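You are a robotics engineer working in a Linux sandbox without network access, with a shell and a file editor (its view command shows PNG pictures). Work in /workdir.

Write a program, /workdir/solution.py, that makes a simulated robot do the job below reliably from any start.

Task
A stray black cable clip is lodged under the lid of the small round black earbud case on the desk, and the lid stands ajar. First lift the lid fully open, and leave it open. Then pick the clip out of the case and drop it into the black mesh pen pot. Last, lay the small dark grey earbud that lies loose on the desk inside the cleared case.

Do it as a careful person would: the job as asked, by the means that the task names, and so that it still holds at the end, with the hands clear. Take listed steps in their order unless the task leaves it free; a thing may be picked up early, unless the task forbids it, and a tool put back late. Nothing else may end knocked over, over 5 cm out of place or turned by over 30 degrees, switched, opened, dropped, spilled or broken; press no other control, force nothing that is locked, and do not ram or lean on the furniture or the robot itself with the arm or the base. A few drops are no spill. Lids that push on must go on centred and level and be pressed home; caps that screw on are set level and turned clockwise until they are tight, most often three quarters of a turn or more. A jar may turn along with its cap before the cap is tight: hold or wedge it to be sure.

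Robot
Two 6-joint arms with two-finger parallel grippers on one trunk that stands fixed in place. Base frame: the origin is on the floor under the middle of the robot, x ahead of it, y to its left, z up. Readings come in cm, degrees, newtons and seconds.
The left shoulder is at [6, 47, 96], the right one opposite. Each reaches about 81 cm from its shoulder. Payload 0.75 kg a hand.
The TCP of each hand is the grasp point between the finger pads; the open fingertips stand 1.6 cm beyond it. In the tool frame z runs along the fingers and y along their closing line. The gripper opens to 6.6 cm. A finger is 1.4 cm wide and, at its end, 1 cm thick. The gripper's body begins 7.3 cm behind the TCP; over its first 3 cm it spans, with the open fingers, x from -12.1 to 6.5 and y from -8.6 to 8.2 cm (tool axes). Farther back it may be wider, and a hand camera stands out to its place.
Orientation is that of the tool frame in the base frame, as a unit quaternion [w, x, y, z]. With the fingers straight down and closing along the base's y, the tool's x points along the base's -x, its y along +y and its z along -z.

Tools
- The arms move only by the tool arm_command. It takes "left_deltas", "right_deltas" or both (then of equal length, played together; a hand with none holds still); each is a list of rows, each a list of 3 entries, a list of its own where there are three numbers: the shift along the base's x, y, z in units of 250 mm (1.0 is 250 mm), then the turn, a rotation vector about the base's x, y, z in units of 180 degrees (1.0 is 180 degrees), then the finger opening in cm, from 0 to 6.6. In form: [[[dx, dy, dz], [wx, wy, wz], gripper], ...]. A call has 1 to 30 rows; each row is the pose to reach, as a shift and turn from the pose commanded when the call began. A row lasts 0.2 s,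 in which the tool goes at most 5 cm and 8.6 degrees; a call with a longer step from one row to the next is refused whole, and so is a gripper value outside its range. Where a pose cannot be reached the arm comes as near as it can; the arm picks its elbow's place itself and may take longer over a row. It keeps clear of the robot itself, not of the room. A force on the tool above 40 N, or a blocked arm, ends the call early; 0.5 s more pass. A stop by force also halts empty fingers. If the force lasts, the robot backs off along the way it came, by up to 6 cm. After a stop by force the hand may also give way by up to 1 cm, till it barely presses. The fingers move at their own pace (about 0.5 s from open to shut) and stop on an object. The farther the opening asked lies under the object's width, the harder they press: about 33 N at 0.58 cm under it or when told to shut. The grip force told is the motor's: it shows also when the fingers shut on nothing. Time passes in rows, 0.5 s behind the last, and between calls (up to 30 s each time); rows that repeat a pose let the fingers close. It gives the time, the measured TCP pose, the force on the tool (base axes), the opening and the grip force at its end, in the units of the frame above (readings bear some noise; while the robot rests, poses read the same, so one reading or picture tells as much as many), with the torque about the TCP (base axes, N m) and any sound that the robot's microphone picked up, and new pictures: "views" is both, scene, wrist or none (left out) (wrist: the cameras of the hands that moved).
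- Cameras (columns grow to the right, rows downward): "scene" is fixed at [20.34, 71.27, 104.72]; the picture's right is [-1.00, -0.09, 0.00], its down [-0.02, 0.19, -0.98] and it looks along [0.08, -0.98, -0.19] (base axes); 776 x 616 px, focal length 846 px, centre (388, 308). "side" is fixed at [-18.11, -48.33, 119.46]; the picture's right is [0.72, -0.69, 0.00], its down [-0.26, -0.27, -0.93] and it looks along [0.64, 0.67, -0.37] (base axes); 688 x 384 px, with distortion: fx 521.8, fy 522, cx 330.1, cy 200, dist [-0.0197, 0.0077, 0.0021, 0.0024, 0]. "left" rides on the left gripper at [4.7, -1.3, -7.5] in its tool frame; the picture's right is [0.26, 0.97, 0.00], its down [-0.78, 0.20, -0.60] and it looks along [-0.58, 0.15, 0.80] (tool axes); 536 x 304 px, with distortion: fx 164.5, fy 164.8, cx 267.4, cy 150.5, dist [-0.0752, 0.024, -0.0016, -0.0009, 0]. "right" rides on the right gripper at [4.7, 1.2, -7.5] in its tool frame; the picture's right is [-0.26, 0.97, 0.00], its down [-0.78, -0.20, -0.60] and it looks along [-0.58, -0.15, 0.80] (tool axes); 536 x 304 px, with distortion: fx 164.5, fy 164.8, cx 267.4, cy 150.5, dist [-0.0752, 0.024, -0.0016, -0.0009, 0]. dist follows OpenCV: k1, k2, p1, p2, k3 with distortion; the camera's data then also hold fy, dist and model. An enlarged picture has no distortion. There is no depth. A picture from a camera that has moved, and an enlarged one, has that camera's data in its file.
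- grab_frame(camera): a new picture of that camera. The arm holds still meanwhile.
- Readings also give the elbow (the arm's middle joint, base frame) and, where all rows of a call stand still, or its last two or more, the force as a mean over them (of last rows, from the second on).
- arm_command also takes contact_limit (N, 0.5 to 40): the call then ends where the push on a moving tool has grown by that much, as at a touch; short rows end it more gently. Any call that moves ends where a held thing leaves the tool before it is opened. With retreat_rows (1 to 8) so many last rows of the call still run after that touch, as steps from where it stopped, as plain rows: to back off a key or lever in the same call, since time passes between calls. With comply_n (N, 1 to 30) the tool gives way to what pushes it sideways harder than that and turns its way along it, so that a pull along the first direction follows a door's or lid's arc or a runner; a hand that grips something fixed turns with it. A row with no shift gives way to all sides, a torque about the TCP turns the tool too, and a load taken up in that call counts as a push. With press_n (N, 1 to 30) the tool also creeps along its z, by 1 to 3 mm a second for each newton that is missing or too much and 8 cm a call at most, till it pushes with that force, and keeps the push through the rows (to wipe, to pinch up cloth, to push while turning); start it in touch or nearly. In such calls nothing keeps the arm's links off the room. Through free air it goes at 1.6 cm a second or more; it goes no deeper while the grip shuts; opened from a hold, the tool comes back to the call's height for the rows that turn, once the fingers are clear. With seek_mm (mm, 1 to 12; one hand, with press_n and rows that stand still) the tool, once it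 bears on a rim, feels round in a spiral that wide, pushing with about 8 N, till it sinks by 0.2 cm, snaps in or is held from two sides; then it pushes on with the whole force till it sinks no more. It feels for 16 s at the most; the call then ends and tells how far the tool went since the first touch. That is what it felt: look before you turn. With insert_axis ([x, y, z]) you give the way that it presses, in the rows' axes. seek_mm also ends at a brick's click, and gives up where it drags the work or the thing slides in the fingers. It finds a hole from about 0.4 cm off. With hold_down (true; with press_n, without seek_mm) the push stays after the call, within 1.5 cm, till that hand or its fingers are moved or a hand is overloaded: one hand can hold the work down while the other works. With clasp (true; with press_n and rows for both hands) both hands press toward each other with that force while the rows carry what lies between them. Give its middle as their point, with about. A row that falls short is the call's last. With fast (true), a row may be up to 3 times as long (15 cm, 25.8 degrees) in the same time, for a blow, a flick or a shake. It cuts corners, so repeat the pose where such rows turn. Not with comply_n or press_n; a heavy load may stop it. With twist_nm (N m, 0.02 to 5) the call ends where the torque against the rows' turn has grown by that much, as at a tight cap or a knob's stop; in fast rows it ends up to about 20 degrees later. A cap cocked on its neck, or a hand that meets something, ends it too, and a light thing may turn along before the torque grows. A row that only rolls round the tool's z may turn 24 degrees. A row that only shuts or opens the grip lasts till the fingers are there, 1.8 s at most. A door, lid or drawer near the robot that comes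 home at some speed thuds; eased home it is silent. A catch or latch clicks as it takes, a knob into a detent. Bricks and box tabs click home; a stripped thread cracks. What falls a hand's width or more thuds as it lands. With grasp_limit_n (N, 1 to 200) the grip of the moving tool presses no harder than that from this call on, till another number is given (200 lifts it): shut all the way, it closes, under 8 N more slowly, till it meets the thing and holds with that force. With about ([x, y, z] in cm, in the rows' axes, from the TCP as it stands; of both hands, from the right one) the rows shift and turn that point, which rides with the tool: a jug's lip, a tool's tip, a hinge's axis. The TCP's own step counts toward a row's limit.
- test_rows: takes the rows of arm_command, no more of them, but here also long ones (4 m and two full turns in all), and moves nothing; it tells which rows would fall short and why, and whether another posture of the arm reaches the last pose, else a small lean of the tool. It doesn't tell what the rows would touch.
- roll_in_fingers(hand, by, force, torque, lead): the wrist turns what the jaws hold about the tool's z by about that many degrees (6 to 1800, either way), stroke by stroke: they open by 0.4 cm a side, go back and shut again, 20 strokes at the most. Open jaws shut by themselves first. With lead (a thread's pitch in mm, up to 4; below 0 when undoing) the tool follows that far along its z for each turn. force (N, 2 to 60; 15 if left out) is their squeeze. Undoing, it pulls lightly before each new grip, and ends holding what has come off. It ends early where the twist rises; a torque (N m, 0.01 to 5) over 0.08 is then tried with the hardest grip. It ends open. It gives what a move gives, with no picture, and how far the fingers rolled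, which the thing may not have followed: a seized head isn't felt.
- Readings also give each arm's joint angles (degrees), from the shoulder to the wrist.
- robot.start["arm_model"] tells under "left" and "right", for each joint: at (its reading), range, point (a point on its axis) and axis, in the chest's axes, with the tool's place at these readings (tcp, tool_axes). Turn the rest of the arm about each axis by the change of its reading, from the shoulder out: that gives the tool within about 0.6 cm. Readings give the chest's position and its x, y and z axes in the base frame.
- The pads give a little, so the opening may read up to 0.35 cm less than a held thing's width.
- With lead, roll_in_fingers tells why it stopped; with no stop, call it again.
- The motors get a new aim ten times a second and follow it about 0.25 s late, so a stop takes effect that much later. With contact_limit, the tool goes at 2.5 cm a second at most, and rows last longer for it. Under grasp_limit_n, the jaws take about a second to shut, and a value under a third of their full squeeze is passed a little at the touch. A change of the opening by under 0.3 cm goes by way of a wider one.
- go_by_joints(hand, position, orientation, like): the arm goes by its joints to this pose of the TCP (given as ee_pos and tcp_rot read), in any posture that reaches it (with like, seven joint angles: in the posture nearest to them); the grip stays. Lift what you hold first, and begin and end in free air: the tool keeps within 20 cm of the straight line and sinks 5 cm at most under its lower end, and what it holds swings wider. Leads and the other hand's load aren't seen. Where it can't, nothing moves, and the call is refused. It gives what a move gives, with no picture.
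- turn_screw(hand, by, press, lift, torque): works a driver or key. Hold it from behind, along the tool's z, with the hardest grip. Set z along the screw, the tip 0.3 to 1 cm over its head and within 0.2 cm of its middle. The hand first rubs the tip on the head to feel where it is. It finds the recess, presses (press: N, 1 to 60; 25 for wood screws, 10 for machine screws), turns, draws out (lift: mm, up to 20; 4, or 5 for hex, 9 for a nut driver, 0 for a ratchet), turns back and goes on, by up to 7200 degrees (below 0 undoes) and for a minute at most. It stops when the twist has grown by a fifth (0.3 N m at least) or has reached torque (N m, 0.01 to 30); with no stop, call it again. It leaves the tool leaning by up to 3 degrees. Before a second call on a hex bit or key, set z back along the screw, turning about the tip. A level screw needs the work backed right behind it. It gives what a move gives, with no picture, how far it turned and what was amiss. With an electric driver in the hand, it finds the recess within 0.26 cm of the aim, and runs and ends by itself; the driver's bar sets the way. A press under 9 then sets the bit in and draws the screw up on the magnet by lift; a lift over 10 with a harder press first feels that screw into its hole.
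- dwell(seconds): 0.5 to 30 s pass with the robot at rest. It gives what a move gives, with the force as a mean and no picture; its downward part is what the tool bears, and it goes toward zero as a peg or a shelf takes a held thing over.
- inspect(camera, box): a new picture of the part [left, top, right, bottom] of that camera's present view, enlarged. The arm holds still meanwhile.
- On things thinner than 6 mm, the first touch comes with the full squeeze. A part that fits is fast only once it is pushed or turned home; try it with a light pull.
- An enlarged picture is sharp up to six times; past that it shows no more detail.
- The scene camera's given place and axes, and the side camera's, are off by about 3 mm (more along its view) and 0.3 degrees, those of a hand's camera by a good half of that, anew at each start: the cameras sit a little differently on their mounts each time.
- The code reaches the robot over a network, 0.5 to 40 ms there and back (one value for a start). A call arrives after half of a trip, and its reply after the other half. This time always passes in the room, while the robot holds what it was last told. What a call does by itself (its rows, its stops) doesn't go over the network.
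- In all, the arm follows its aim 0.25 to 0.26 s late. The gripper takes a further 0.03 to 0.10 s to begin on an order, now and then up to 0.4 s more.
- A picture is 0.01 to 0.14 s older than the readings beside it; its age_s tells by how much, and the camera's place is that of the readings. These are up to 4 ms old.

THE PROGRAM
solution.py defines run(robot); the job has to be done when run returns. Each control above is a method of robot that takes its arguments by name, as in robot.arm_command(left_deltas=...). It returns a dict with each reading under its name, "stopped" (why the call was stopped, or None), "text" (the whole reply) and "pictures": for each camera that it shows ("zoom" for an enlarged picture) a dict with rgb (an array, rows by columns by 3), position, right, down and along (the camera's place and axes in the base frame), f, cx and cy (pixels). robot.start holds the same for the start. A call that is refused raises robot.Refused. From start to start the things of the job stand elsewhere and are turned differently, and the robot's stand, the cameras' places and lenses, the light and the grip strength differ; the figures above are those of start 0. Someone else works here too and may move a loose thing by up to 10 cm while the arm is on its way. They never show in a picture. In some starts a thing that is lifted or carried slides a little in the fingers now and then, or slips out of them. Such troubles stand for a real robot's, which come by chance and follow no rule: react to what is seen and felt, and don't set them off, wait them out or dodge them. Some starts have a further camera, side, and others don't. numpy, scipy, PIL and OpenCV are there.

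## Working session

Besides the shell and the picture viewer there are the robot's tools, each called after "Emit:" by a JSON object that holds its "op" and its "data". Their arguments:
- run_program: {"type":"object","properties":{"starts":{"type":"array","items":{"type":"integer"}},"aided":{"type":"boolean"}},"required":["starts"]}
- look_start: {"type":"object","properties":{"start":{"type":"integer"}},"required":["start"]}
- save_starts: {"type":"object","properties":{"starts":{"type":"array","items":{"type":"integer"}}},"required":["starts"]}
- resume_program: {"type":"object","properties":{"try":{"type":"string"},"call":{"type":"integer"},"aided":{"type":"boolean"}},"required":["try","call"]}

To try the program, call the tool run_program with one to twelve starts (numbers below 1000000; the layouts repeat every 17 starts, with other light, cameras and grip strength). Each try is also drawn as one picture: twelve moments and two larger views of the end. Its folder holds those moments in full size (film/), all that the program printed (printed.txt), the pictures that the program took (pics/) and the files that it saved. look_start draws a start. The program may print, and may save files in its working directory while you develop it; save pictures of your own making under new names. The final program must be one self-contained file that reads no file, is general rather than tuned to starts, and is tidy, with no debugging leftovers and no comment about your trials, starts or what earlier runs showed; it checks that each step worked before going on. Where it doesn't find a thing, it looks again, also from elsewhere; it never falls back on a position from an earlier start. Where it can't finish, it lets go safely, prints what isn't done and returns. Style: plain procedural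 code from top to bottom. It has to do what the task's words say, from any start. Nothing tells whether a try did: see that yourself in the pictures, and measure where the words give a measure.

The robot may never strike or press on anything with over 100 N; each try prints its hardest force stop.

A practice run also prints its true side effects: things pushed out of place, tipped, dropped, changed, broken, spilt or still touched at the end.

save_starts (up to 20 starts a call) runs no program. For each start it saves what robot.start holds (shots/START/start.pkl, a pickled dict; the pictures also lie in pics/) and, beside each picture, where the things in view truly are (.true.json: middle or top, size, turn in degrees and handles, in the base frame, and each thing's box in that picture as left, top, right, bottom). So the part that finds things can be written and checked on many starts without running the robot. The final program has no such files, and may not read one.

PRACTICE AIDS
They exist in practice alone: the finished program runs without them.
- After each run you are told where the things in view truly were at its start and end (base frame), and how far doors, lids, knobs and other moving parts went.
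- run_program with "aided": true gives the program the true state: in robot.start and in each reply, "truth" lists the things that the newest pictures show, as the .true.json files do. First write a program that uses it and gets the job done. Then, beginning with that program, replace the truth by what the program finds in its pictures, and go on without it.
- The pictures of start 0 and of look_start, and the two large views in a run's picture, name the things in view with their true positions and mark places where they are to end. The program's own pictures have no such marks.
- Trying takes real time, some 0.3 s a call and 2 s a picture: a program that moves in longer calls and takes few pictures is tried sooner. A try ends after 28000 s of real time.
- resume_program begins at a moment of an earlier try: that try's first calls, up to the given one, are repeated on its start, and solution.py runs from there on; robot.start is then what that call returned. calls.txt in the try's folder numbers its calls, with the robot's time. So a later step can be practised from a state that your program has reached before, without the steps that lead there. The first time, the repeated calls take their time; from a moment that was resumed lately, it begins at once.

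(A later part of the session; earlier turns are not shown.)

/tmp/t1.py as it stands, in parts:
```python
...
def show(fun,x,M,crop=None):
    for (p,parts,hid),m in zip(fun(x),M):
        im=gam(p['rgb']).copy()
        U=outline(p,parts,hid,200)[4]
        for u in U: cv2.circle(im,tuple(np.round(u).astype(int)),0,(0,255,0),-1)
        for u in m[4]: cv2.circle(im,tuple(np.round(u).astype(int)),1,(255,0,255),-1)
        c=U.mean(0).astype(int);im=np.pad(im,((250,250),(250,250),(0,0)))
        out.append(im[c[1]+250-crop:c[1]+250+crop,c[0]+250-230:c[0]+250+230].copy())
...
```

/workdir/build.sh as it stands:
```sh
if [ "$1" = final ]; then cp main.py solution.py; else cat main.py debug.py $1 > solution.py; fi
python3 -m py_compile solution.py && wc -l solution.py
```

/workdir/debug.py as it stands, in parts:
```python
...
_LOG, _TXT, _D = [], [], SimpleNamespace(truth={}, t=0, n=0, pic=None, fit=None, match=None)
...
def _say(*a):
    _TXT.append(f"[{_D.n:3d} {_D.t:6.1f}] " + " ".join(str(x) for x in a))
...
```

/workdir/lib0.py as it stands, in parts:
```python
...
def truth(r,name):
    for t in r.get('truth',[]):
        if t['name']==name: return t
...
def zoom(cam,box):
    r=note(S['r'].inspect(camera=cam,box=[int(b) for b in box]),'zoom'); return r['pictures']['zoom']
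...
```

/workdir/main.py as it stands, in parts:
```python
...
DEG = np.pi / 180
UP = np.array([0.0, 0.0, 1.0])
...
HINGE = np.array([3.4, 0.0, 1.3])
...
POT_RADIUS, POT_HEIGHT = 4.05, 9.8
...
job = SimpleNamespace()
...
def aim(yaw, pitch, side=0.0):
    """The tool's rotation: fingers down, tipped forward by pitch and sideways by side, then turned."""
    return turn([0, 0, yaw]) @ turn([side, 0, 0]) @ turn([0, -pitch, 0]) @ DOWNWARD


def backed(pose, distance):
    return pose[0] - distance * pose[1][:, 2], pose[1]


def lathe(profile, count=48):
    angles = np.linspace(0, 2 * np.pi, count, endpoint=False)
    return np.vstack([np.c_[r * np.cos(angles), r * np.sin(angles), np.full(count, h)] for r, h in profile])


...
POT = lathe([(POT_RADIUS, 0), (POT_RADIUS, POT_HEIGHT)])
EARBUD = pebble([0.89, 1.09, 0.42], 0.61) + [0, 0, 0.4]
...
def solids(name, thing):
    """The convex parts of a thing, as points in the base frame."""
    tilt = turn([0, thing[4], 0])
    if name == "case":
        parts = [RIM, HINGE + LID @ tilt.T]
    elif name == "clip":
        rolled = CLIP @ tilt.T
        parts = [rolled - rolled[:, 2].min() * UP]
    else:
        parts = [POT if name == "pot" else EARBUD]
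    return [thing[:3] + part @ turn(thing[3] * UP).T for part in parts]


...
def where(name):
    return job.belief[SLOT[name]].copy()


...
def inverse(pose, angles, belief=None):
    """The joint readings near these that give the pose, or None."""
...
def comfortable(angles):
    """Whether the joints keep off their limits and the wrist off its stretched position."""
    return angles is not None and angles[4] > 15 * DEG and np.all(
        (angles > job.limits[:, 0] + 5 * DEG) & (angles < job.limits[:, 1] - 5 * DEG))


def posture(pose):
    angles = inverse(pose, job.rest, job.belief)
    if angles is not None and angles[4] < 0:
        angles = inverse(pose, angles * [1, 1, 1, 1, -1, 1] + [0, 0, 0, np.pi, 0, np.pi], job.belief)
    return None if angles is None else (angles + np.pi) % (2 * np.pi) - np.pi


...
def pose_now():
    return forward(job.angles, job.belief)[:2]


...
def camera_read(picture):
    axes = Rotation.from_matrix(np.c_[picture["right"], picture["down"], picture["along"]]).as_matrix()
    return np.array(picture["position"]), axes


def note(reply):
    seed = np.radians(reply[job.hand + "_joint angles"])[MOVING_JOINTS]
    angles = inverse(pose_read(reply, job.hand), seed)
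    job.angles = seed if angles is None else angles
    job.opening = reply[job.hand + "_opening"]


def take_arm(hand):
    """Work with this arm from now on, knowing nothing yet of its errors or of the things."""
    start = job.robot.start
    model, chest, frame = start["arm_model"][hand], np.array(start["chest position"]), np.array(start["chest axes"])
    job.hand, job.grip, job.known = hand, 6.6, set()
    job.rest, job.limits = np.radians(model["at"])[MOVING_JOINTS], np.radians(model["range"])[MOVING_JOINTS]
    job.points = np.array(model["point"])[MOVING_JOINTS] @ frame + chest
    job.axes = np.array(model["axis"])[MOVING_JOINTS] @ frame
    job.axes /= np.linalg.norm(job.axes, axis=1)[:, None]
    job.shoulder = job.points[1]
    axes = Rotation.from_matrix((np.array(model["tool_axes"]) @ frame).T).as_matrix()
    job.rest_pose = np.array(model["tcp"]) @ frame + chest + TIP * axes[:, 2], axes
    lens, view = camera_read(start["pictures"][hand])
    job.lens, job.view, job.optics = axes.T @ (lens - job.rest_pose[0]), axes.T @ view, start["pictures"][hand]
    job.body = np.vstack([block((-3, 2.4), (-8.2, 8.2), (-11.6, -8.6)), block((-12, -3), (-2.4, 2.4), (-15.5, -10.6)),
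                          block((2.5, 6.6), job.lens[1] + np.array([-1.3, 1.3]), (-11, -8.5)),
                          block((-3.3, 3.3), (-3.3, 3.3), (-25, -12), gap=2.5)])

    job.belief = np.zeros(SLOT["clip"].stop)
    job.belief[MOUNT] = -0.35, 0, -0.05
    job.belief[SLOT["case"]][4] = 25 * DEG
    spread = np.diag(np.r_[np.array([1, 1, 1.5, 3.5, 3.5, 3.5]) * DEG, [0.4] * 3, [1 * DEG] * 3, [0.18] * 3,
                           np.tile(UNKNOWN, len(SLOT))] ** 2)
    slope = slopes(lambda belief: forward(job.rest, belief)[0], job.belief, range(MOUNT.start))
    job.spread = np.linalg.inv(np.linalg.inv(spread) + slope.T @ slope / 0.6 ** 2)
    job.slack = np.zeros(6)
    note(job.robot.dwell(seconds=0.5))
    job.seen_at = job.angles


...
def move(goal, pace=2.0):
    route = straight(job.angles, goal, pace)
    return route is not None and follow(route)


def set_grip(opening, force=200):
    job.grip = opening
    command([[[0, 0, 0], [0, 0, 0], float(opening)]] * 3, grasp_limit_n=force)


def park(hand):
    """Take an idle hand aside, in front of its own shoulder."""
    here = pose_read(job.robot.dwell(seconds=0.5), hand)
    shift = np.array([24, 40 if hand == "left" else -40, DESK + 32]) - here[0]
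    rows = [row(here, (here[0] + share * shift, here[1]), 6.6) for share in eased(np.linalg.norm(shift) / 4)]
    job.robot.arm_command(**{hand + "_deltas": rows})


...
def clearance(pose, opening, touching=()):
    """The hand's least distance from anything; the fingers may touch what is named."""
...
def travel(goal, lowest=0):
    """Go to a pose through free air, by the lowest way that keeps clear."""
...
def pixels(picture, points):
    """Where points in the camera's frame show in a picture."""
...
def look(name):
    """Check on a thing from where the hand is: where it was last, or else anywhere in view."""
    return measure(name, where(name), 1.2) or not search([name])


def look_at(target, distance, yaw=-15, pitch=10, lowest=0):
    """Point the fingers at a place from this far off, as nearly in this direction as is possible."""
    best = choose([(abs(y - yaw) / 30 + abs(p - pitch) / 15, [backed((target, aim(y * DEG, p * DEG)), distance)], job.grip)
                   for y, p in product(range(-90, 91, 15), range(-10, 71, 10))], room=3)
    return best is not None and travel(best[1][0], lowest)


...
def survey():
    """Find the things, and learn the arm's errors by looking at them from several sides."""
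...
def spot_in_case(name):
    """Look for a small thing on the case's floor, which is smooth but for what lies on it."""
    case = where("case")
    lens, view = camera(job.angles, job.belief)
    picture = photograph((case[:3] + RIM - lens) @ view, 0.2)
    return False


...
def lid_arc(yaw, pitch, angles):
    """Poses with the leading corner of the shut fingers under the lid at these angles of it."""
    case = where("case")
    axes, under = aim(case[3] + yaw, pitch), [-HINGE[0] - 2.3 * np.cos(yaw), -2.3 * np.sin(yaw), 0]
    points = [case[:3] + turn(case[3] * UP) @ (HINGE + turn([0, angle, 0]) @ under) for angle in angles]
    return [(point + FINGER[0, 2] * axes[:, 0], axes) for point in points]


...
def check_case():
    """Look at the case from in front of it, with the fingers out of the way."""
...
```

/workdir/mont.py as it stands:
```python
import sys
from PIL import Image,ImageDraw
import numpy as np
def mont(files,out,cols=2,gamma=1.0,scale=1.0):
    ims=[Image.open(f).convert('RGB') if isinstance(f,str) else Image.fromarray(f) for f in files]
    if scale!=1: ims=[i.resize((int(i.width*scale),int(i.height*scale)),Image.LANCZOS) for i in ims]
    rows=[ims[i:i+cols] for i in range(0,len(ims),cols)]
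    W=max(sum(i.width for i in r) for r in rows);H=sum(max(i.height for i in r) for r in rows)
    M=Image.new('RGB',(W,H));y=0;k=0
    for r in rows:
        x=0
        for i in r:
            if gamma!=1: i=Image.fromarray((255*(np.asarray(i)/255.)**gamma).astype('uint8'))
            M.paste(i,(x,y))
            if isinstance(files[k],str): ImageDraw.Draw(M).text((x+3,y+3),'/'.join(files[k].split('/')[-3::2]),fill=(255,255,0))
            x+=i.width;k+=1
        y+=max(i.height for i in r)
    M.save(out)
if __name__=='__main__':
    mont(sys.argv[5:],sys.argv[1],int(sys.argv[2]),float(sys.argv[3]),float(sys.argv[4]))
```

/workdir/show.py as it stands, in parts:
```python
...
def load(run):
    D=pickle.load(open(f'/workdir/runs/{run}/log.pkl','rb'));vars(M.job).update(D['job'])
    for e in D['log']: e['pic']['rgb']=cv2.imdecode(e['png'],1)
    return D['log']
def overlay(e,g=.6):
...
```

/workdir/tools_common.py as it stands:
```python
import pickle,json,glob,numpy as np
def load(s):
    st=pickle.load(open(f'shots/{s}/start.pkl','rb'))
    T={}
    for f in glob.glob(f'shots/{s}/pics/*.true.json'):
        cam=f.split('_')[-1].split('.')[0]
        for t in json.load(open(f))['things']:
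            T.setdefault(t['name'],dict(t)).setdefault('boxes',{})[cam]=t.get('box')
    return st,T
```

View /workdir/runs/007_start0/film.png

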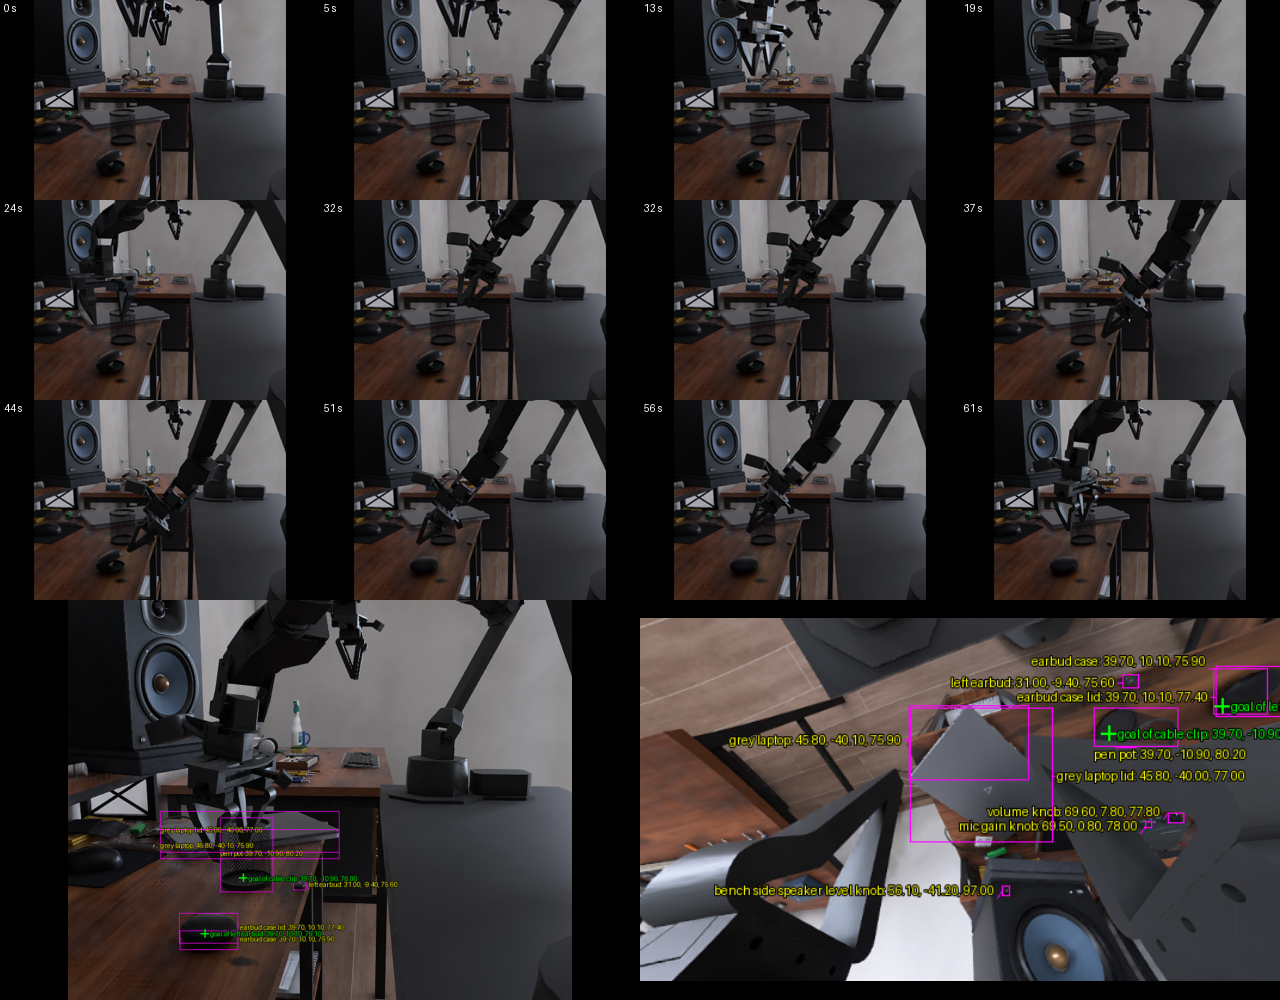

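```bash
cd /workdir; cat > replay.py <<'E'
"""replay logged measurements against the present main.py"""
import sys,pickle,cv2,numpy as np
sys.path.insert(0,'/workdir')
import main as M, show
from mont import mont
np.set_printoptions(precision=2,suppress=True,linewidth=200)
class Fake:
    def __init__(s,p): s.p={k:v for k,v in p.items() if k!='angles'}
    def inspect(s,camera,box): return {'pictures':{'zoom':s.p}}
    def grab_frame(s,camera): return {'pictures':{camera:s.p}}
LAST={}
_fit=M.fit
def fit(*a,**k):
    LAST['fit']=_fit(*a,**k);return LAST['fit']
M.fit=fit
def restore(e,state=True):
    pre=e['extra'];j=M.job
    if state: j.belief,j.spread,j.known=pre['belief'].copy(),pre['spread'].copy(),set(pre['known']);j.seen_at=e['pic']['angles']
    j.angles=e['pic']['angles'];j.opening=e['opening'];j.robot=Fake(e['pic'])
def again(e,state=True):
    restore(e,state);LAST.clear();a=e['extra']['args']
    ok={'measure':M.measure,'fingers':M.measure_fingers,'spot':M.spot_in_case}[e['kind']](*a)
    f=LAST.get('fit');o=dict(e);o.update(ok=ok,belief=M.job.belief.copy(),fitted=getattr(f,'belief',None),quality=getattr(f,'quality',0),misfit=getattr(f,'misfit',-1))
    return o
E
sed -i 's/^POT = lathe.*/POT = lathe([(4.0, 1.1), (POT_RADIUS, 9.3), (POT_RADIUS, 9.55), (3.85, POT_HEIGHT)])/' main.py
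cat > /tmp/x.py <<'E'
import sys;sys.path.insert(0,'.')
from replay import *
L=show.load('007_start0');ims=[]
for e in L:
    if e['name']=='pot' and e['n'] in(5,11,28,14):
        o=again(e);print(e['n'],o['ok'],o['quality'],o['misfit']);ims.append(show.overlay(o))
mont(ims,'/tmp/a.png',2,1,1.4)
e=[e for e in L if e['n']==29][0];M.job.belief=e['belief']
for p in(54,48,42):
  for y in (0,10):
    arc=M.lid_arc(y*M.DEG,p*M.DEG,np.linspace(13,106,5)*M.DEG);arc=[M.backed(arc[0],7)]+arc
    print(p,y,np.array([M.clearance(a,0,('lid','case')) for a in arc]),[M.comfortable(M.posture(a)) for a in arc],[M.posture(a) is None for a in arc])
E
python3 < /tmp/x.py
```

```text
5 False 0.5217391304347826 5.269577956874388
11 False 0.16666666666666666 76.4702258395295
14 False 0.5277777777777778 3.9037287913683736
28 False 0.4166666666666667 2.2961767845891083
54 0 [-0.96  1.3   2.98  4.52  4.95  3.43] [np.True_, np.True_, np.True_, np.True_, np.True_, np.True_] [False, False, False, False, False, False]
54 10 [-0.81  1.01  2.96  4.49  5.05  3.64] [np.True_, np.True_, np.True_, np.True_, np.True_, np.True_] [False, False, False, False, False, False]
48 0 [0.3  1.81 3.9  5.44 5.55 3.92] [np.True_, np.True_, np.True_, np.True_, np.True_, np.True_] [False, False, False, False, False, False]
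48 10 [0.29 1.8  3.88 5.41 5.63 4.07] [np.True_, np.True_, np.True_, np.True_, np.True_, np.True_] [False, False, False, False, False, False]
42 0 [1.14 1.89 3.98 5.52 6.21 4.6 ] [np.True_, np.True_, np.True_, np.True_, np.True_, np.True_] [False, False, False, False, False, False]
42 10 [1.41 1.88 3.95 5.49 6.22 4.77] [np.True_, np.True_, np.True_, np.True_, np.True_, np.True_] [False, False, False, False, False, False]
```

View /tmp/a.png

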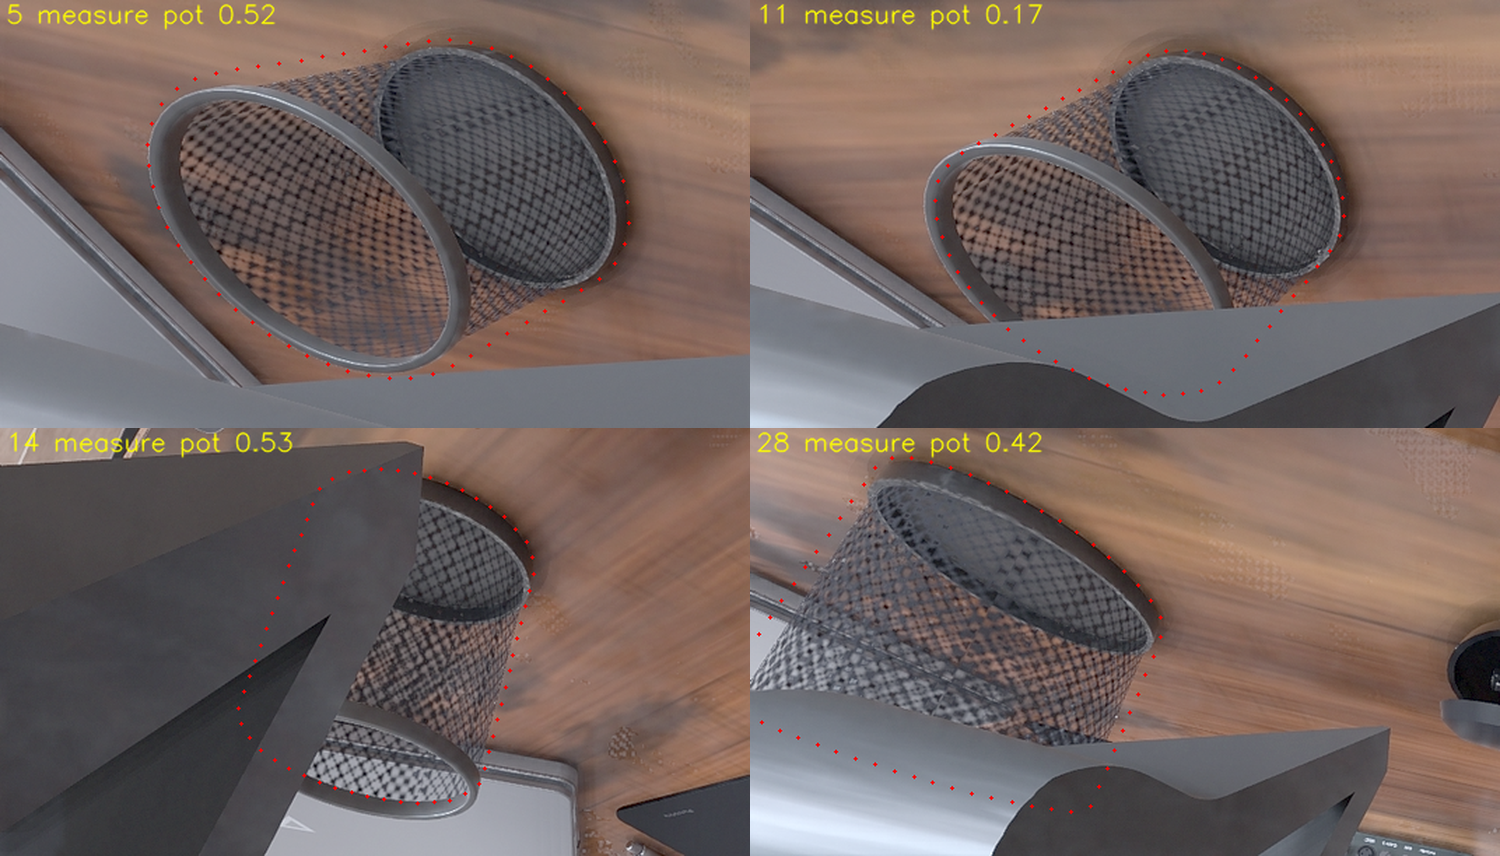

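```bash
cd /workdir; python3 - <<'E'
s=open('main.py').read()
import re
s=re.sub(r'\nPOT = lathe.*\n','\nPOT = [lathe([(4.02, 0), (4.02, 1.1)]), lathe([(3.77, 0.5), (3.77, 9.5)]),\n       lathe([(3.9, 9.13), (POT_RADIUS, 9.3), (POT_RADIUS, 9.6), (3.9, POT_HEIGHT)])]\n',s)
s=s.replace('parts = [POT if name == "pot" else EARBUD]','parts = POT if name == "pot" else [EARBUD]')
s=s.replace('[0.4] * 3, [1 * DEG] * 3','[1] * 3, [1 * DEG] * 3').replace('slope / 0.6 ** 2','slope / 0.4 ** 2')
open('main.py','w').write(s)
E
sed -i 's/^e=\[e for.*/sys.exit()/' /tmp/x.py; python3 < /tmp/x.py
cat > exp1.py <<'E'
def _run(robot):
    job.robot = robot
    park("right"); take_arm("left"); survey()
    sc = robot.start["pictures"]["scene"]
    C = np.array(_D.truth["earbud case"]["centre"])
    lens, view = camera_read(sc)
    u = pixels(sc, ((C + [0, 0, 3] - lens) @ view)[None])[0]
    def shot(): robot.inspect(camera="scene", box=[int(u[0] - 90), int(u[1] - 70), int(u[0] + 90), int(u[1] + 70)])
    first = lid_arc(0, 50 * DEG, [13 * DEG])[0]
    at = lambda dx, dz: (first[0] + [dx, 0, dz], first[1])
    set_grip(0); travel(at(-3, 5)); look("case")
    first = lid_arc(0, 50 * DEG, [13 * DEG])[0]
    pivot = where("case")[:3] + HINGE
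    def state():
        p, R = pose_now(); c = p - 0.52 * R[:, 0] - pivot
        _say("STATE corner", c, "r", round(np.hypot(c[0], c[2]), 2), "ang", round(np.arctan2(c[2], -c[0]) / DEG, 1), "lid", _D.truth["earbud case lid"]["now"], "case", _D.truth["earbud case"]["centre"], _D.truth["earbud case"]["yaw"], _D.truth["earbud case"]["tilt"])
    move(at(-3, 1)); move(at(-3, 0)); shot(); state()
    for dx in np.arange(-2.5, 0.1, 0.25):
        move(at(dx, 0), 0.5); state()
        if _D.truth["earbud case lid"]["now"] > 25.5 and not hasattr(_D, "did"): _D.did = 1; shot()
    shot()
    for a in range(18, 112, 5):
        move(lid_arc(0, 50 * DEG, [a * DEG])[0], 0.5); state()
        if a in (38, 63, 88, 103): shot()
    move(backed(pose_now(), 6), 1); state()
    check_case()
    for yaw, pitch, distance in ((0, 10, 8), (-90, 0, 7), (-90, 20, 4)):
        if look_at(where("case")[:3] + 0.8 * UP, distance, yaw, pitch):
            look("case"); spot_in_case("clip")
    T = where("case")[:3] + [-3, 9, 0]
    set_grip(2.5); travel((T + 6 * UP, aim(-60 * DEG, 0))); look("case")
    for h in (3, 1.5, 1, .8, .6, .5, .4, .3, .2, .1, 0, -.1, -.2, -.3, -.4):
        move((T + h * UP, aim(-60 * DEG, 0)), 0.4)
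    move((T + 6 * UP, aim(-60 * DEG, 0)))
E
sh build.sh exp1.py
```

```text
5 True 0.8333333333333334 11.860860696138257
11 True 0.8113207547169812 15.511882262836043
14 False 0.0 -1
28 True 0.599250936329588 3.4177860536793876
836 solution.py
```

Emit:
{"op": "run_program", "data": {"starts": [0], "aided": true}}

```text
start 0: the program ran to its end; ended at 121 s after 101 calls; force stops 0; side effects: none; picture: runs/008_start0/film.png
truly, at the start (base frame, cm): earbud case lid middle [38.8, 10.0, 78.8], turned to 24.8 degrees (shut 0.0, open 100.0); cable clip middle [38.1, 10.0, 76.4], turned -90.0 degrees; pen pot middle [39.7, -10.9, 80.2], turned -82.0 degrees; left earbud middle [31.0, -9.4, 75.6], turned -5.0 degrees; earbud case well top [38.1, 10.0, 76.1], turned -100.0 degrees; earbud case middle [38.1, 10.0, 75.9], turned -90.0 degrees; bench side speaker power button middle [62.2, -27.1, 96.8], slid to -0.0 (shut 0.0, open 0.2); bench side speaker level knob middle [56.1, -41.2, 97.0], turned to 135.0 degrees (shut 0.0, open 270.0)
truly, at the end (base frame, cm): earbud case lid middle [43.4, 9.7, 79.8], turned to 100.0 degrees (shut 0.0, open 100.0); cable clip middle [38.6, 9.9, 76.4], turned -92.0 degrees; pen pot middle [39.7, -10.9, 80.2], turned -82.0 degrees; left earbud middle [31.0, -9.4, 75.6], turned -5.0 degrees; earbud case well top [38.6, 9.9, 76.1], turned -102.0 degrees; earbud case middle [38.6, 9.9, 75.9], turned -92.0 degrees; clear pen middle [62.7, 29.8, 76.3], turned -68.0 degrees; sticky note pad middle [64.6, 21.8, 75.7], turned -87.0 degrees; laptop second ctrl key middle [52.8, 46.9, 76.6], slid to -0.0 (shut 0.0, open 0.1); red video plug middle [59.6, 42.2, 76.0], turned 42.0 degrees; laptop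 fn key middle [50.6, 49.4, 76.6], slid to -0.0 (shut 0.0, open 0.1); bench side speaker level knob middle [56.1, -41.2, 97.0], turned to 135.0 degrees (shut 0.0, open 270.0); laptop second shift key middle [53.7, 48.7, 76.6], slid to -0.0 (shut 0.0, open 0.1); laptop second alt key middle [48.7, 51.5, 76.6], slid to -0.0 (shut 0.0, open 0.1); volume knob middle [69.6, 7.8, 77.8], turned to 0.0 degrees (shut 0.0, open 270.0); laptop enter key middle [55.4, 49.6, 76.6], slid to -0.0 (shut 0.0, open 0.1)
truly, parts that move: earbud case lid turns from 0 (shut) to 100 (open) degrees: 24.8 at the start, 24.8 to 100 on the way, 100 at the end; bench side speaker power button slides from 0 (shut) to 2 (open) mm: -0 at the start, -0 to -0 on the way, -0 at the end; bench side speaker level knob turns from 0 (shut) to 270 (open) degrees: 135 at the start, 135 to 135 on the way, 135 at the end; grey laptop lid turns from 0 (shut) to 105 (open) degrees: -0 at the start, -0 to -0 on the way, -0 at the end; laptop second ctrl key slides from 0 (shut) to 1 (open) mm: -0 at the start, -0 to -0 on the way, -0 at the end; laptop fn key slides from 0 (shut) to 1 (open) mm: -0 at the start, -0 to -0 on the way, -0 at the end; laptop second alt key slides from 0 (shut) to 1 (open) mm: -0 at the start, -0 to -0 on the way, -0 at the end; laptop second shift key slides from 0 (shut) to 1 (open) mm: -0 at the start, -0 to -0 on the way, -0 at the end
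```

```bash
cd /workdir; grep -E "STATE|measure case" runs/008_start0/log.txt | cut -c1-190; tail -19 runs/008_start0/log.txt | cut -c1-150; python3 - <<'E'
import glob,sys;sys.path.insert(0,'.')
from PIL import Image
from mont import mont
F=[f for f in sorted(glob.glob('runs/008_start0/pics/*zoom.png')) if Image.open(f).height>400]
mont(F,'/tmp/b.png',4,.55,.5)
E
```

```text
[  6    5.0] measure case OK score 0.93 q 0.88 misfit 13/936968 [38.74 11.96 75.3   4.22 22.24 -0.01] err [0.64 1.96] yaw 0.0 lid 24.8 off [ 0.04 -0.18 -0.14 -0.33 -0.76 -0.08] sh [-0.19  0.
[ 12   18.9] measure case OK score 0.37 q 0.96 misfit 6/12 [38.49 11.07 75.3   1.39 24.07 -0.03] err [0.39 1.07] yaw 0.0 lid 24.8 off [-0.37  0.07  0.88  0.28 -2.93 -3.17] sh [-0.47  0.77  0
[ 17   24.2] measure case OK score 0.82 q 0.85 misfit 14/22 [38.75 11.24 75.3   1.53 24.76 -0.03] err [0.65 1.24] yaw 0.0 lid 24.8 off [-0.31 -0.05  0.99  0.28 -3.37 -1.53] sh [-0.61  0.94  
[ 23   33.0] measure case OK score 0.99 q 1.00 misfit 7/14 [38.76 11.24 75.3   0.85 24.69 -0.03] err [0.66 1.24] yaw 0.0 lid 24.8 off [-0.48  0.03  0.95  0.46 -4.17 -1.53] sh [-0.56  0.86  0
[ 26   37.4] measure case OK score 0.98 q 0.81 misfit 19/17 [38.74 11.18 75.3   0.42 24.58 -0.03] err [0.64 1.18] yaw 0.0 lid 24.8 off [-0.32  0.17  0.57  0.38 -3.72 -1.85] sh [-0.59  0.87  
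[ 31   42.3] measure case OK score 0.92 q 0.86 misfit 15/14 [38.71 11.11 75.3   0.08 24.49 -0.03] err [0.61 1.11] yaw 0.0 lid 24.8 off [-0.17  0.23  0.32  0.32 -3.32 -2.02] sh [-0.56  0.88  
[ 34   45.2] STATE corner [-8.58  0.07  1.3 ] r 8.68 ang 8.6 lid 24.8 case [38.1, 10.0, 75.9] -90.0 0
[ 35   46.3] STATE corner [-8.01  0.05  1.23] r 8.1 ang 8.7 lid 24.8 case [38.1, 10.0, 75.9] -90.0 0
[ 36   47.0] STATE corner [-7.69 -0.09  1.41] r 7.82 ang 10.4 lid 24.8 case [38.1, 10.0, 75.9] -90.0 0
[ 37   47.8] STATE corner [-7.66  0.    1.15] r 7.75 ang 8.5 lid 24.8 case [38.1, 10.0, 75.9] -90.0 0
[ 38   48.7] STATE corner [-7.39 -0.01  1.14] r 7.48 ang 8.8 lid 24.8 case [38.1, 10.0, 75.9] -90.0 0
[ 39   49.6] STATE corner [-6.89  0.05  1.47] r 7.05 ang 12.1 lid 24.8 case [38.1, 10.0, 75.9] -90.0 0
[ 40   50.3] STATE corner [-6.78 -0.17  1.41] r 6.92 ang 11.7 lid 24.8 case [38.1, 10.0, 75.9] -90.0 0
[ 41   51.1] STATE corner [-6.57  0.    1.37] r 6.71 ang 11.8 lid 24.8 case [38.1, 10.0, 75.9] -90.0 0
[ 42   51.8] STATE corner [-6.36 -0.09  1.16] r 6.46 ang 10.3 lid 24.8 case [38.1, 10.0, 75.9] -90.0 0
[ 43   52.8] STATE corner [-5.98  0.04  1.19] r 6.1 ang 11.3 lid 24.8 case [38.1, 10.0, 75.9] -90.0 0
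[ 44   53.6] STATE corner [-5.81 -0.04  1.16] r 5.92 ang 11.3 lid 24.8 case [38.1, 10.0, 75.9] -90.0 0
[ 45   54.3] STATE corner [-5.57 -0.01  1.21] r 5.7 ang 12.3 lid 24.8 case [38.1, 10.0, 75.9] -90.0 0
[ 47   55.3] STATE corner [-5.41  0.16  1.64] r 5.66 ang 16.8 lid 25.6 case [38.1, 10.0, 75.9] -90.0 0
[ 48   56.2] STATE corner [-5.4   0.08  2.05] r 5.78 ang 20.8 lid 28.7 case [38.1, 10.0, 75.9] -90.0 0
[ 49   57.3] STATE corner [-4.89 -0.03  2.93] r 5.7 ang 30.9 lid 36.5 case [38.1, 10.0, 75.9] -89.0 0
[ 50   58.0] STATE corner [-4.74 -0.    2.99] r 5.6 ang 32.3 lid 37.8 case [38.1, 10.0, 75.9] -89.0 0
[ 51   59.0] STATE corner [-4.53 -0.    3.42] r 5.67 ang 37.1 lid 41.9 case [38.1, 10.0, 75.9] -89.0 0
[ 53   59.9] STATE corner [-4.22  0.03  3.93] r 5.77 ang 43.0 lid 47.2 case [38.1, 10.0, 75.9] -89.0 0
[ 54   60.9] STATE corner [-3.73 -0.22  4.31] r 5.7 ang 49.2 lid 52.4 case [38.1, 9.9, 75.9] -89.0 0
[ 55   61.8] STATE corner [-3.58  0.21  4.4 ] r 5.67 ang 50.9 lid 55.0 case [38.1, 9.9, 75.9] -89.0 0
[ 56   62.9] STATE corner [-2.96 -0.1   4.77] r 5.62 ang 58.2 lid 60.7 case [38.1, 9.9, 75.9] -89.0 0
[ 57   63.9] STATE corner [-2.55 -0.04  5.29] r 5.87 ang 64.3 lid 67.1 case [38.1, 9.9, 75.9] -89.0 0
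[ 59   64.8] STATE corner [-2.12  0.09  5.32] r 5.73 ang 68.2 lid 69.8 case [38.1, 9.9, 75.9] -89.0 0
[ 60   65.8] STATE corner [-1.71 -0.12  5.59] r 5.85 ang 73.0 lid 74.5 case [38.1, 9.9, 75.9] -89.0 0
[ 61   66.7] STATE corner [-1.09 -0.26  5.74] r 5.85 ang 79.3 lid 80.3 case [38.1, 9.9, 75.9] -89.0 0
[ 62   67.6] STATE corner [-0.72  0.21  5.61] r 5.66 ang 82.7 lid 83.5 case [38.1, 9.9, 75.9] -89.0 0
[ 63   68.6] STATE corner [-0.23  0.02  5.8 ] r 5.8 ang 87.7 lid 87.2 case [38.2, 9.9, 76.0] -90.0 1
[ 65   69.5] STATE corner [ 0.35 -0.04  5.68] r 5.69 ang 93.6 lid 89.7 case [38.4, 9.9, 75.9] -92.0 0
[ 66   70.5] STATE corner [0.68 0.09 5.64] r 5.68 ang 96.9 lid 91.9 case [38.4, 9.9, 75.9] -91.0 0
[ 67   71.4] STATE corner [ 1.27 -0.07  5.62] r 5.76 ang 102.7 lid 96.4 case [38.5, 9.9, 75.9] -92.0 0
[ 69   72.5] STATE corner [1.8  0.01 5.34] r 5.63 ang 108.7 lid 100.0 case [38.5, 9.9, 75.9] -92.0 0
[ 70   75.0] STATE corner [-2.74  0.11  8.79] r 9.21 ang 72.7 lid 100.0 case [38.6, 9.9, 75.9] -92.0 0
[ 73   81.8] measure case OK score 0.57 q 0.99 misfit 2/3080 [39.59 10.76 75.3  -1.39 99.66 -0.  ] err [0.99 0.86] yaw -2.0 lid 100.0 off [-0.15  0.06  0.2   0.37 -3.41 -2.08] sh [-0.56  0.8
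[ 75   84.3] measure case OK score 0.94 q 0.98 misfit 3/4 [39.58 10.83 75.3  -1.41 99.48 -0.  ] err [0.98 0.93] yaw -2.0 lid 100.0 off [-0.12  0.07  0.19  0.28 -3.42 -1.99] sh [-0.55  0.87  
[ 78   89.4] measure case OK score 0.84 q 0.98 misfit 3/4 [39.63 10.8  75.3  -1.38 99.33 -0.  ] err [1.03 0.9 ] yaw -2.0 lid 100.0 off [-0.26  0.04  0.29  0.23 -3.47 -2.02] sh [-0.58  0.93  
[ 81   92.7] measure case OK score 0.89 q 0.96 misfit 5/6 [39.67 10.81 75.3  -1.53 99.23 -0.  ] err [1.07 0.91] yaw -2.0 lid 100.0 off [-0.27  0.09  0.15  0.16 -3.52 -2.07] sh [-0.6   0.94  
[ 84   98.4] measure case out of view
[ 85   98.4] measure case out of view
[ 85   98.4] measure case out of view
[ 85   98.4] measure case out of view
[ 85   98.4] measure case out of view
[ 85   98.4] measure case out of view
[ 85   98.4] -- search -> ['case']
[ 86  105.3] move True to [36.67 19.81 78.3 ] miss [-0.16  0.18  0.45] rot 0.8 F [4.3, -2.3, 5.8] open 2.49 stretch 40.8
[ 87  107.5] move True to [36.67 19.81 76.8 ] miss [-0.05 -0.28  0.05] rot 0.6 F [-10.4, 10.3, 4.4] open 2.49 stretch 41.1
[ 88  108.6] move True to [36.67 19.81 76.3 ] miss [ 0.01  0.2  -0.03] rot 0.7 F [3.2, -4.6, 5.6] open 2.49 stretch 41.0
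[ 89  109.5] move True to [36.67 19.81 76.1 ] miss [-0.28  0.07 -0.14] rot 0.7 F [-2.8, 3.7, 4.7] open 2.49 stretch 41.0
[ 90  110.5] move True to [36.67 19.81 75.9 ] miss [ 0.33 -0.02  0.1 ] rot 0.6 F [-10.8, 9.0, 5.1] open 2.49 stretch 41.1
[ 91  111.4] move True to [36.67 19.81 75.8 ] miss [-0.2  -0.31 -0.14] rot 0.5 F [1.1, 0.6, 4.3] open 2.49 stretch 41.1
[ 92  112.3] move True to [36.67 19.81 75.7 ] miss [ 0.06  0.32 -0.12] rot 0.7 F [8.2, -7.5, -6.5] open 2.49 stretch 40.9
[ 93  113.3] move True to [36.67 19.81 75.6 ] miss [-0.05 -0.32  0.14] rot 0.4 F [-5.3, 7.1, 1.4] open 2.49 stretch 41.1
[ 94  114.2] move True to [36.67 19.81 75.5 ] miss [0.12 0.26 0.01] rot 0.1 F [6.1, -5.3, 3.2] open 2.49 stretch 40.9
[ 95  115.1] move True to [36.67 19.81 75.4 ] miss [-0.07 -0.03  0.16] rot 0.5 F [-10.5, 10.6, 2.1] open 2.49 stretch 40.9
[ 96  116.0] move True to [36.67 19.81 75.3 ] miss [ 0.3  -0.09  0.28] rot 0.6 F [-10.1, 8.0, 5.3] open 2.49 stretch 41.1
[ 97  117.0] move True to [36.67 19.81 75.2 ] miss [-0.03  0.03  0.07] rot 0.5 F [0.8, 1.1, 7.3] open 2.51 stretch 41.0
[ 98  117.7] move True to [36.67 19.81 75.1 ] miss [0.   0.01 0.18] rot 0.3 F [-13.4, 11.5, 8.4] open 2.46 stretch 41.0
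[ 99  118.6] move True to [36.67 19.81 75.  ] miss [0.02 0.01 0.26] rot 0.5 F [1.5, -1.9, 16.3] open 2.45 stretch 41.0
[100  119.6] move True to [36.67 19.81 74.9 ] miss [0.05 0.01 0.36] rot 0.4 F [-1.6, 0.7, 26.3] open 2.45 stretch 41.0
[101  121.1] move True to [36.67 19.81 81.3 ] miss [-0.24  0.39 -1.44] rot 1.5 F [-1.5, 2.4, -9.9] open 2.48 stretch 41.5
[101  121.1] real time 206 cpu 22
```

View /tmp/b.png

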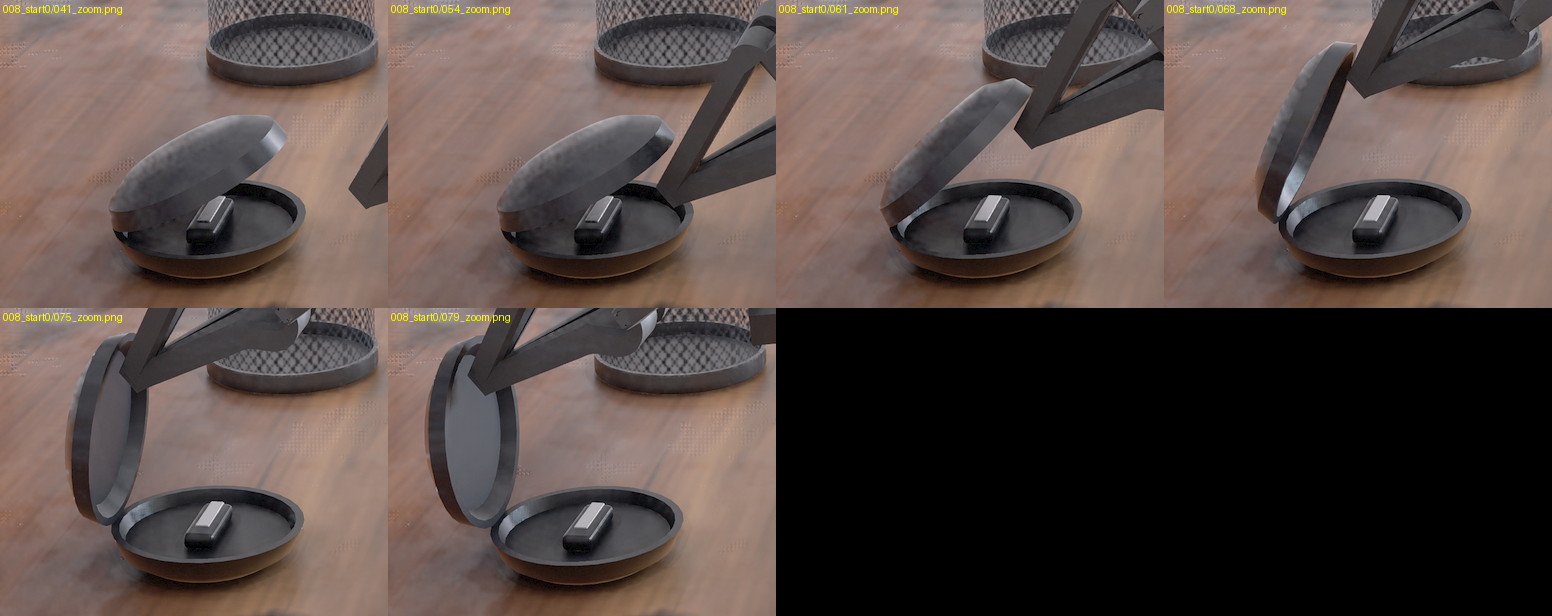

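```bash
cd /workdir
cat > /tmp/x.py <<'E'
import sys;sys.path.insert(0,'.')
from replay import *
from tools_common import load
class F:
    def __init__(s,st): s.start=st
    def dwell(s,seconds): return s.start
st,T=load(0);M.job.robot=F(st);M.take_arm('left')
D=pickle.load(open('runs/004_start0/servo.pkl','rb'))
for i,(tag,p,R,r) in enumerate(D):
    M.note(r);q=M.job.angles;u=M.inverse((p+1.6*R[:,2],R),q)
    if tag in('ax0',) or (tag=='ax1' and i%44<30): print(tag,'q',q/M.DEG,'lag',(u-q)/M.DEG)
E
python3 < /tmp/x.py
```

```text
ax0 q [35.34 25.33 83.5   0.19 72.22 35.12] lag [ 0.27 -0.1  -0.43 -0.34  0.06  0.5 ]
ax0 q [35.46 25.28 84.04  0.23 71.98 35.23] lag [ 0.3  -0.35 -0.48 -0.39  0.11  0.53]
ax0 q [35.56 25.24 84.55  0.21 71.68 35.34] lag [ 0.34 -0.61 -0.49 -0.36  0.22  0.57]
ax0 q [35.63 25.28 84.82  0.22 71.77 35.39] lag [ 0.42 -0.96 -0.28 -0.37 -0.06  0.66]
ax0 q [35.84 25.3  85.23  0.18 71.66 35.62] lag [ 0.35 -1.27 -0.2  -0.33 -0.14  0.57]
ax0 q [36.02 25.   86.01  0.19 71.18 35.91] lag [ 0.32 -1.27 -0.5  -0.33  0.16  0.43]
ax0 q [36.1  24.82 86.32  0.19 71.04 35.99] lag [ 0.39 -1.38 -0.34 -0.34  0.11  0.5 ]
ax0 q [36.28 24.49 86.85  0.2  70.85 36.17] lag [ 0.36 -1.35 -0.39 -0.34  0.13  0.48]
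ax0 q [36.38 24.16 87.35  0.2  70.68 36.26] lag [ 0.41 -1.31 -0.42 -0.35  0.12  0.53]
ax0 q [36.62 23.98 87.76  0.21 70.45 36.5 ] lag [ 0.33 -1.42 -0.36 -0.35  0.18  0.45]
ax0 q [36.79 23.68 88.15  0.22 70.36 36.67] lag [ 0.31 -1.41 -0.29 -0.36  0.09  0.43]
ax0 q [36.97 23.39 88.72  0.22 70.07 36.72] lag [ 0.29 -1.41 -0.4  -0.36  0.21  0.53]
ax0 q [36.97 23.38 88.75  0.22 70.06 36.73] lag [ 0.12 -1.11 -0.89 -0.36  0.39  0.37]
ax0 q [36.97 23.38 88.71  0.22 70.1  36.72] lag [-0.02 -0.82 -1.31 -0.37  0.52  0.22]
ax0 q [36.84 23.36 88.36  0.17 70.22 36.73] lag [-0.05 -0.51 -1.43 -0.32  0.58  0.06]
ax0 q [36.67 23.29 87.95  0.22 70.38 36.55] lag [-0.03 -0.15 -1.48 -0.36  0.6   0.09]
ax0 q [36.41 23.28 87.69  0.16 70.39 36.31] lag [ 0.08  0.15 -1.7  -0.31  0.77  0.19]
ax0 q [36.29 23.36 86.91  0.21 70.78 36.17] lag [ 0.06  0.37 -1.4  -0.36  0.56  0.18]
ax0 q [36.26 23.45 86.5   0.14 71.   36.17] lag [-0.06  0.58 -1.47 -0.29  0.52  0.03]
ax0 q [36.08 23.37 85.92  0.21 71.19 35.96] lag [-0.03  0.96 -1.36 -0.37  0.51  0.09]
ax0 q [35.94 23.73 85.43  0.21 71.31 35.83] lag [-0.04  0.89 -1.36 -0.37  0.58  0.08]
ax0 q [35.83 24.04 84.86  0.21 71.57 35.6 ] lag [-0.07  0.88 -1.29 -0.37  0.51  0.16]
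ax0 q [35.65 24.22 84.5   0.14 71.66 35.45] lag [-0.04  1.01 -1.43 -0.29  0.62  0.17]
ax0 q [35.58 24.54 84.01  0.21 71.92 35.36] lag [-0.11  0.99 -1.44 -0.36  0.56  0.12]
ax0 q [35.48 24.97 83.49  0.21 72.01 35.26] lag [-0.15  0.87 -1.43 -0.36  0.66  0.08]
ax0 q [35.29 25.15 83.27  0.21 72.06 35.06] lag [-0.1   1.01 -1.71 -0.36  0.81  0.13]
ax0 q [35.08 25.45 82.69  0.13 72.24 34.99] lag [-0.03  1.02 -1.66 -0.3   0.83  0.06]
ax0 q [35.   25.69 82.22  0.13 72.47 34.91] lag [-0.09  1.09 -1.7  -0.3   0.81 -0.  ]
ax0 q [34.9  26.04 81.81  0.2  72.63 34.79] lag [-0.12  1.06 -1.81 -0.36  0.85 -0.01]
ax0 q [34.74 26.55 81.07  0.2  72.87 34.64] lag [-0.1   0.86 -1.59 -0.36  0.83  0.  ]
ax0 q [34.54 26.74 80.52  0.2  73.22 34.43] lag [-0.04  0.98 -1.58 -0.36  0.69  0.07]
ax0 q [34.43 27.04 80.08  0.2  73.35 34.33] lag [-0.06  1.01 -1.68 -0.36  0.77  0.04]
ax0 q [34.36 27.06 80.05  0.2  73.37 34.26] lag [ 0.14  0.66 -1.1  -0.36  0.54  0.25]
ax0 q [34.37 27.05 80.09  0.2  73.34 34.27] lag [ 0.27  0.36 -0.61 -0.36  0.35  0.37]
ax0 q [34.4  27.07 80.42  0.2  73.4  34.29] lag [ 0.38  0.02 -0.42 -0.36  0.08  0.49]
ax0 q [34.45 27.1  80.75  0.24 73.29 34.33] lag [ 0.47 -0.33 -0.22 -0.4  -0.02  0.58]
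ax0 q [34.62 27.05 81.49  0.18 72.93 34.51] lag [ 0.43 -0.58 -0.45 -0.34  0.15  0.54]
ax0 q [34.83 26.99 82.11  0.23 72.61 34.72] lag [ 0.36 -0.84 -0.56 -0.39  0.26  0.48]
ax0 q [34.95 26.99 82.42  0.27 72.56 34.82] lag [ 0.38 -1.15 -0.36 -0.43  0.12  0.51]
ax0 q [35.11 27.01 82.89  0.22 72.39 34.99] lag [ 0.36 -1.47 -0.33 -0.37  0.09  0.48]
ax0 q [35.28 26.68 83.43  0.22 72.17 35.04] lag [ 0.34 -1.45 -0.36 -0.38  0.11  0.57]
ax0 q [35.38 26.41 83.82  0.23 72.05 35.14] lag [ 0.38 -1.48 -0.26 -0.38  0.04  0.62]
ax0 q [35.47 26.14 84.2   0.23 71.95 35.23] lag [ 0.44 -1.51 -0.14 -0.38 -0.06  0.68]
ax0 q [35.66 25.81 84.81  0.24 71.66 35.42] lag [ 0.38 -1.49 -0.27 -0.39  0.05  0.63]
ax1 q [36.   25.71 84.95  0.26 71.63 35.87] lag [ 0.25 -1.16 -0.76 -0.4   0.22  0.38]
ax1 q [36.07 25.63 85.02  0.19 71.55 35.96] lag [ 0.38 -0.86 -1.19 -0.33  0.44  0.49]
ax1 q [36.22 25.67 84.86  0.19 71.66 36.11] lag [ 0.43 -0.68 -1.4  -0.34  0.47  0.54]
ax1 q [36.45 25.59 84.67  0.25 71.61 36.32] lag [ 0.39 -0.37 -1.57 -0.4   0.66  0.52]
ax1 q [36.69 25.61 84.26  0.21 71.75 36.57] lag [ 0.35 -0.17 -1.53 -0.35  0.67  0.47]
ax1 q [36.82 25.65 83.84  0.24 71.96 36.7 ] lag [ 0.41  0.01 -1.48 -0.38  0.6   0.53]
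ax1 q [37.01 25.59 83.47  0.29 72.07 36.75] lag [ 0.42  0.3  -1.48 -0.43  0.64  0.67]
ax1 q [37.23 25.57 83.15  0.25 72.17 36.99] lag [ 0.4   0.56 -1.54 -0.38  0.69  0.63]
ax1 q [37.49 25.58 82.62  0.2  72.43 37.27] lag [ 0.32  0.78 -1.4  -0.33  0.58  0.53]
ax1 q [37.63 25.63 82.34  0.23 72.5  37.4 ] lag [ 0.38  0.96 -1.51 -0.35  0.66  0.6 ]
ax1 q [37.75 25.79 82.02  0.23 72.66 37.64] lag [ 0.44  1.04 -1.58 -0.35  0.66  0.55]
ax1 q [38.02 25.91 81.55  0.23 73.   37.91] lag [ 0.36  1.15 -1.5  -0.35  0.47  0.47]
ax1 q [38.04 25.93 81.5   0.23 73.03 37.93] lag [ 0.16  0.89 -1.05 -0.36  0.28  0.26]
ax1 q [38.03 25.95 81.49  0.23 73.03 37.92] lag [-0.03  0.64 -0.65 -0.36  0.13  0.08]
ax1 q [37.94 25.9  81.7   0.23 72.87 37.83] lag [-0.13  0.46 -0.48 -0.36  0.14 -0.02]
ax1 q [37.79 26.01 81.92  0.18 72.86 37.69] lag [-0.17  0.12 -0.32 -0.32 -0.   -0.07]
ax1 q [37.57 25.93 82.49  0.23 72.62 37.46] lag [-0.15 -0.04 -0.5  -0.37  0.09 -0.03]
ax1 q [37.28 25.94 82.78  0.3  72.41 37.03] lag [-0.04 -0.28 -0.41 -0.44  0.15  0.21]
ax1 q [37.14 25.86 83.32  0.18 72.19 36.92] lag [-0.1  -0.42 -0.59 -0.32  0.23  0.11]
ax1 q [36.95 25.94 83.6   0.22 72.08 36.83] lag [-0.11 -0.72 -0.5  -0.36  0.19  0.01]
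ax1 q [36.76 25.92 84.22  0.24 71.89 36.64] lag [-0.12 -0.93 -0.76 -0.38  0.24  0.01]
ax1 q [36.47 25.95 84.26  0.2  71.98 36.36] lag [-0.02 -1.18 -0.43 -0.35  0.01  0.09]
ax1 q [36.25 25.82 84.76  0.19 71.61 36.14] lag [ 0.   -1.27 -0.57 -0.34  0.24  0.11]
ax1 q [36.06 25.63 85.13  0.19 71.43 35.95] lag [-0.01 -1.31 -0.58 -0.34  0.28  0.1 ]
ax1 q [35.45 23.73 86.33  0.19 70.99 35.23] lag [ 0.39  0.38 -1.43 -0.35  0.59  0.62]
ax1 q [35.72 23.71 85.93  0.15 71.15 35.51] lag [ 0.33  0.62 -1.39 -0.31  0.56  0.54]
ax1 q [35.9  23.67 85.84  0.18 71.13 35.68] lag [ 0.35  0.88 -1.65 -0.33  0.72  0.57]
ax1 q [36.12 23.71 85.43  0.21 71.33 36.  ] lag [ 0.33  1.06 -1.6  -0.36  0.65  0.44]
ax1 q [36.29 23.96 84.9   0.22 71.61 36.17] lag [ 0.36  1.03 -1.43 -0.36  0.52  0.47]
ax1 q [36.46 24.08 84.71  0.22 71.69 36.34] lag [ 0.39  1.13 -1.61 -0.36  0.58  0.5 ]
```

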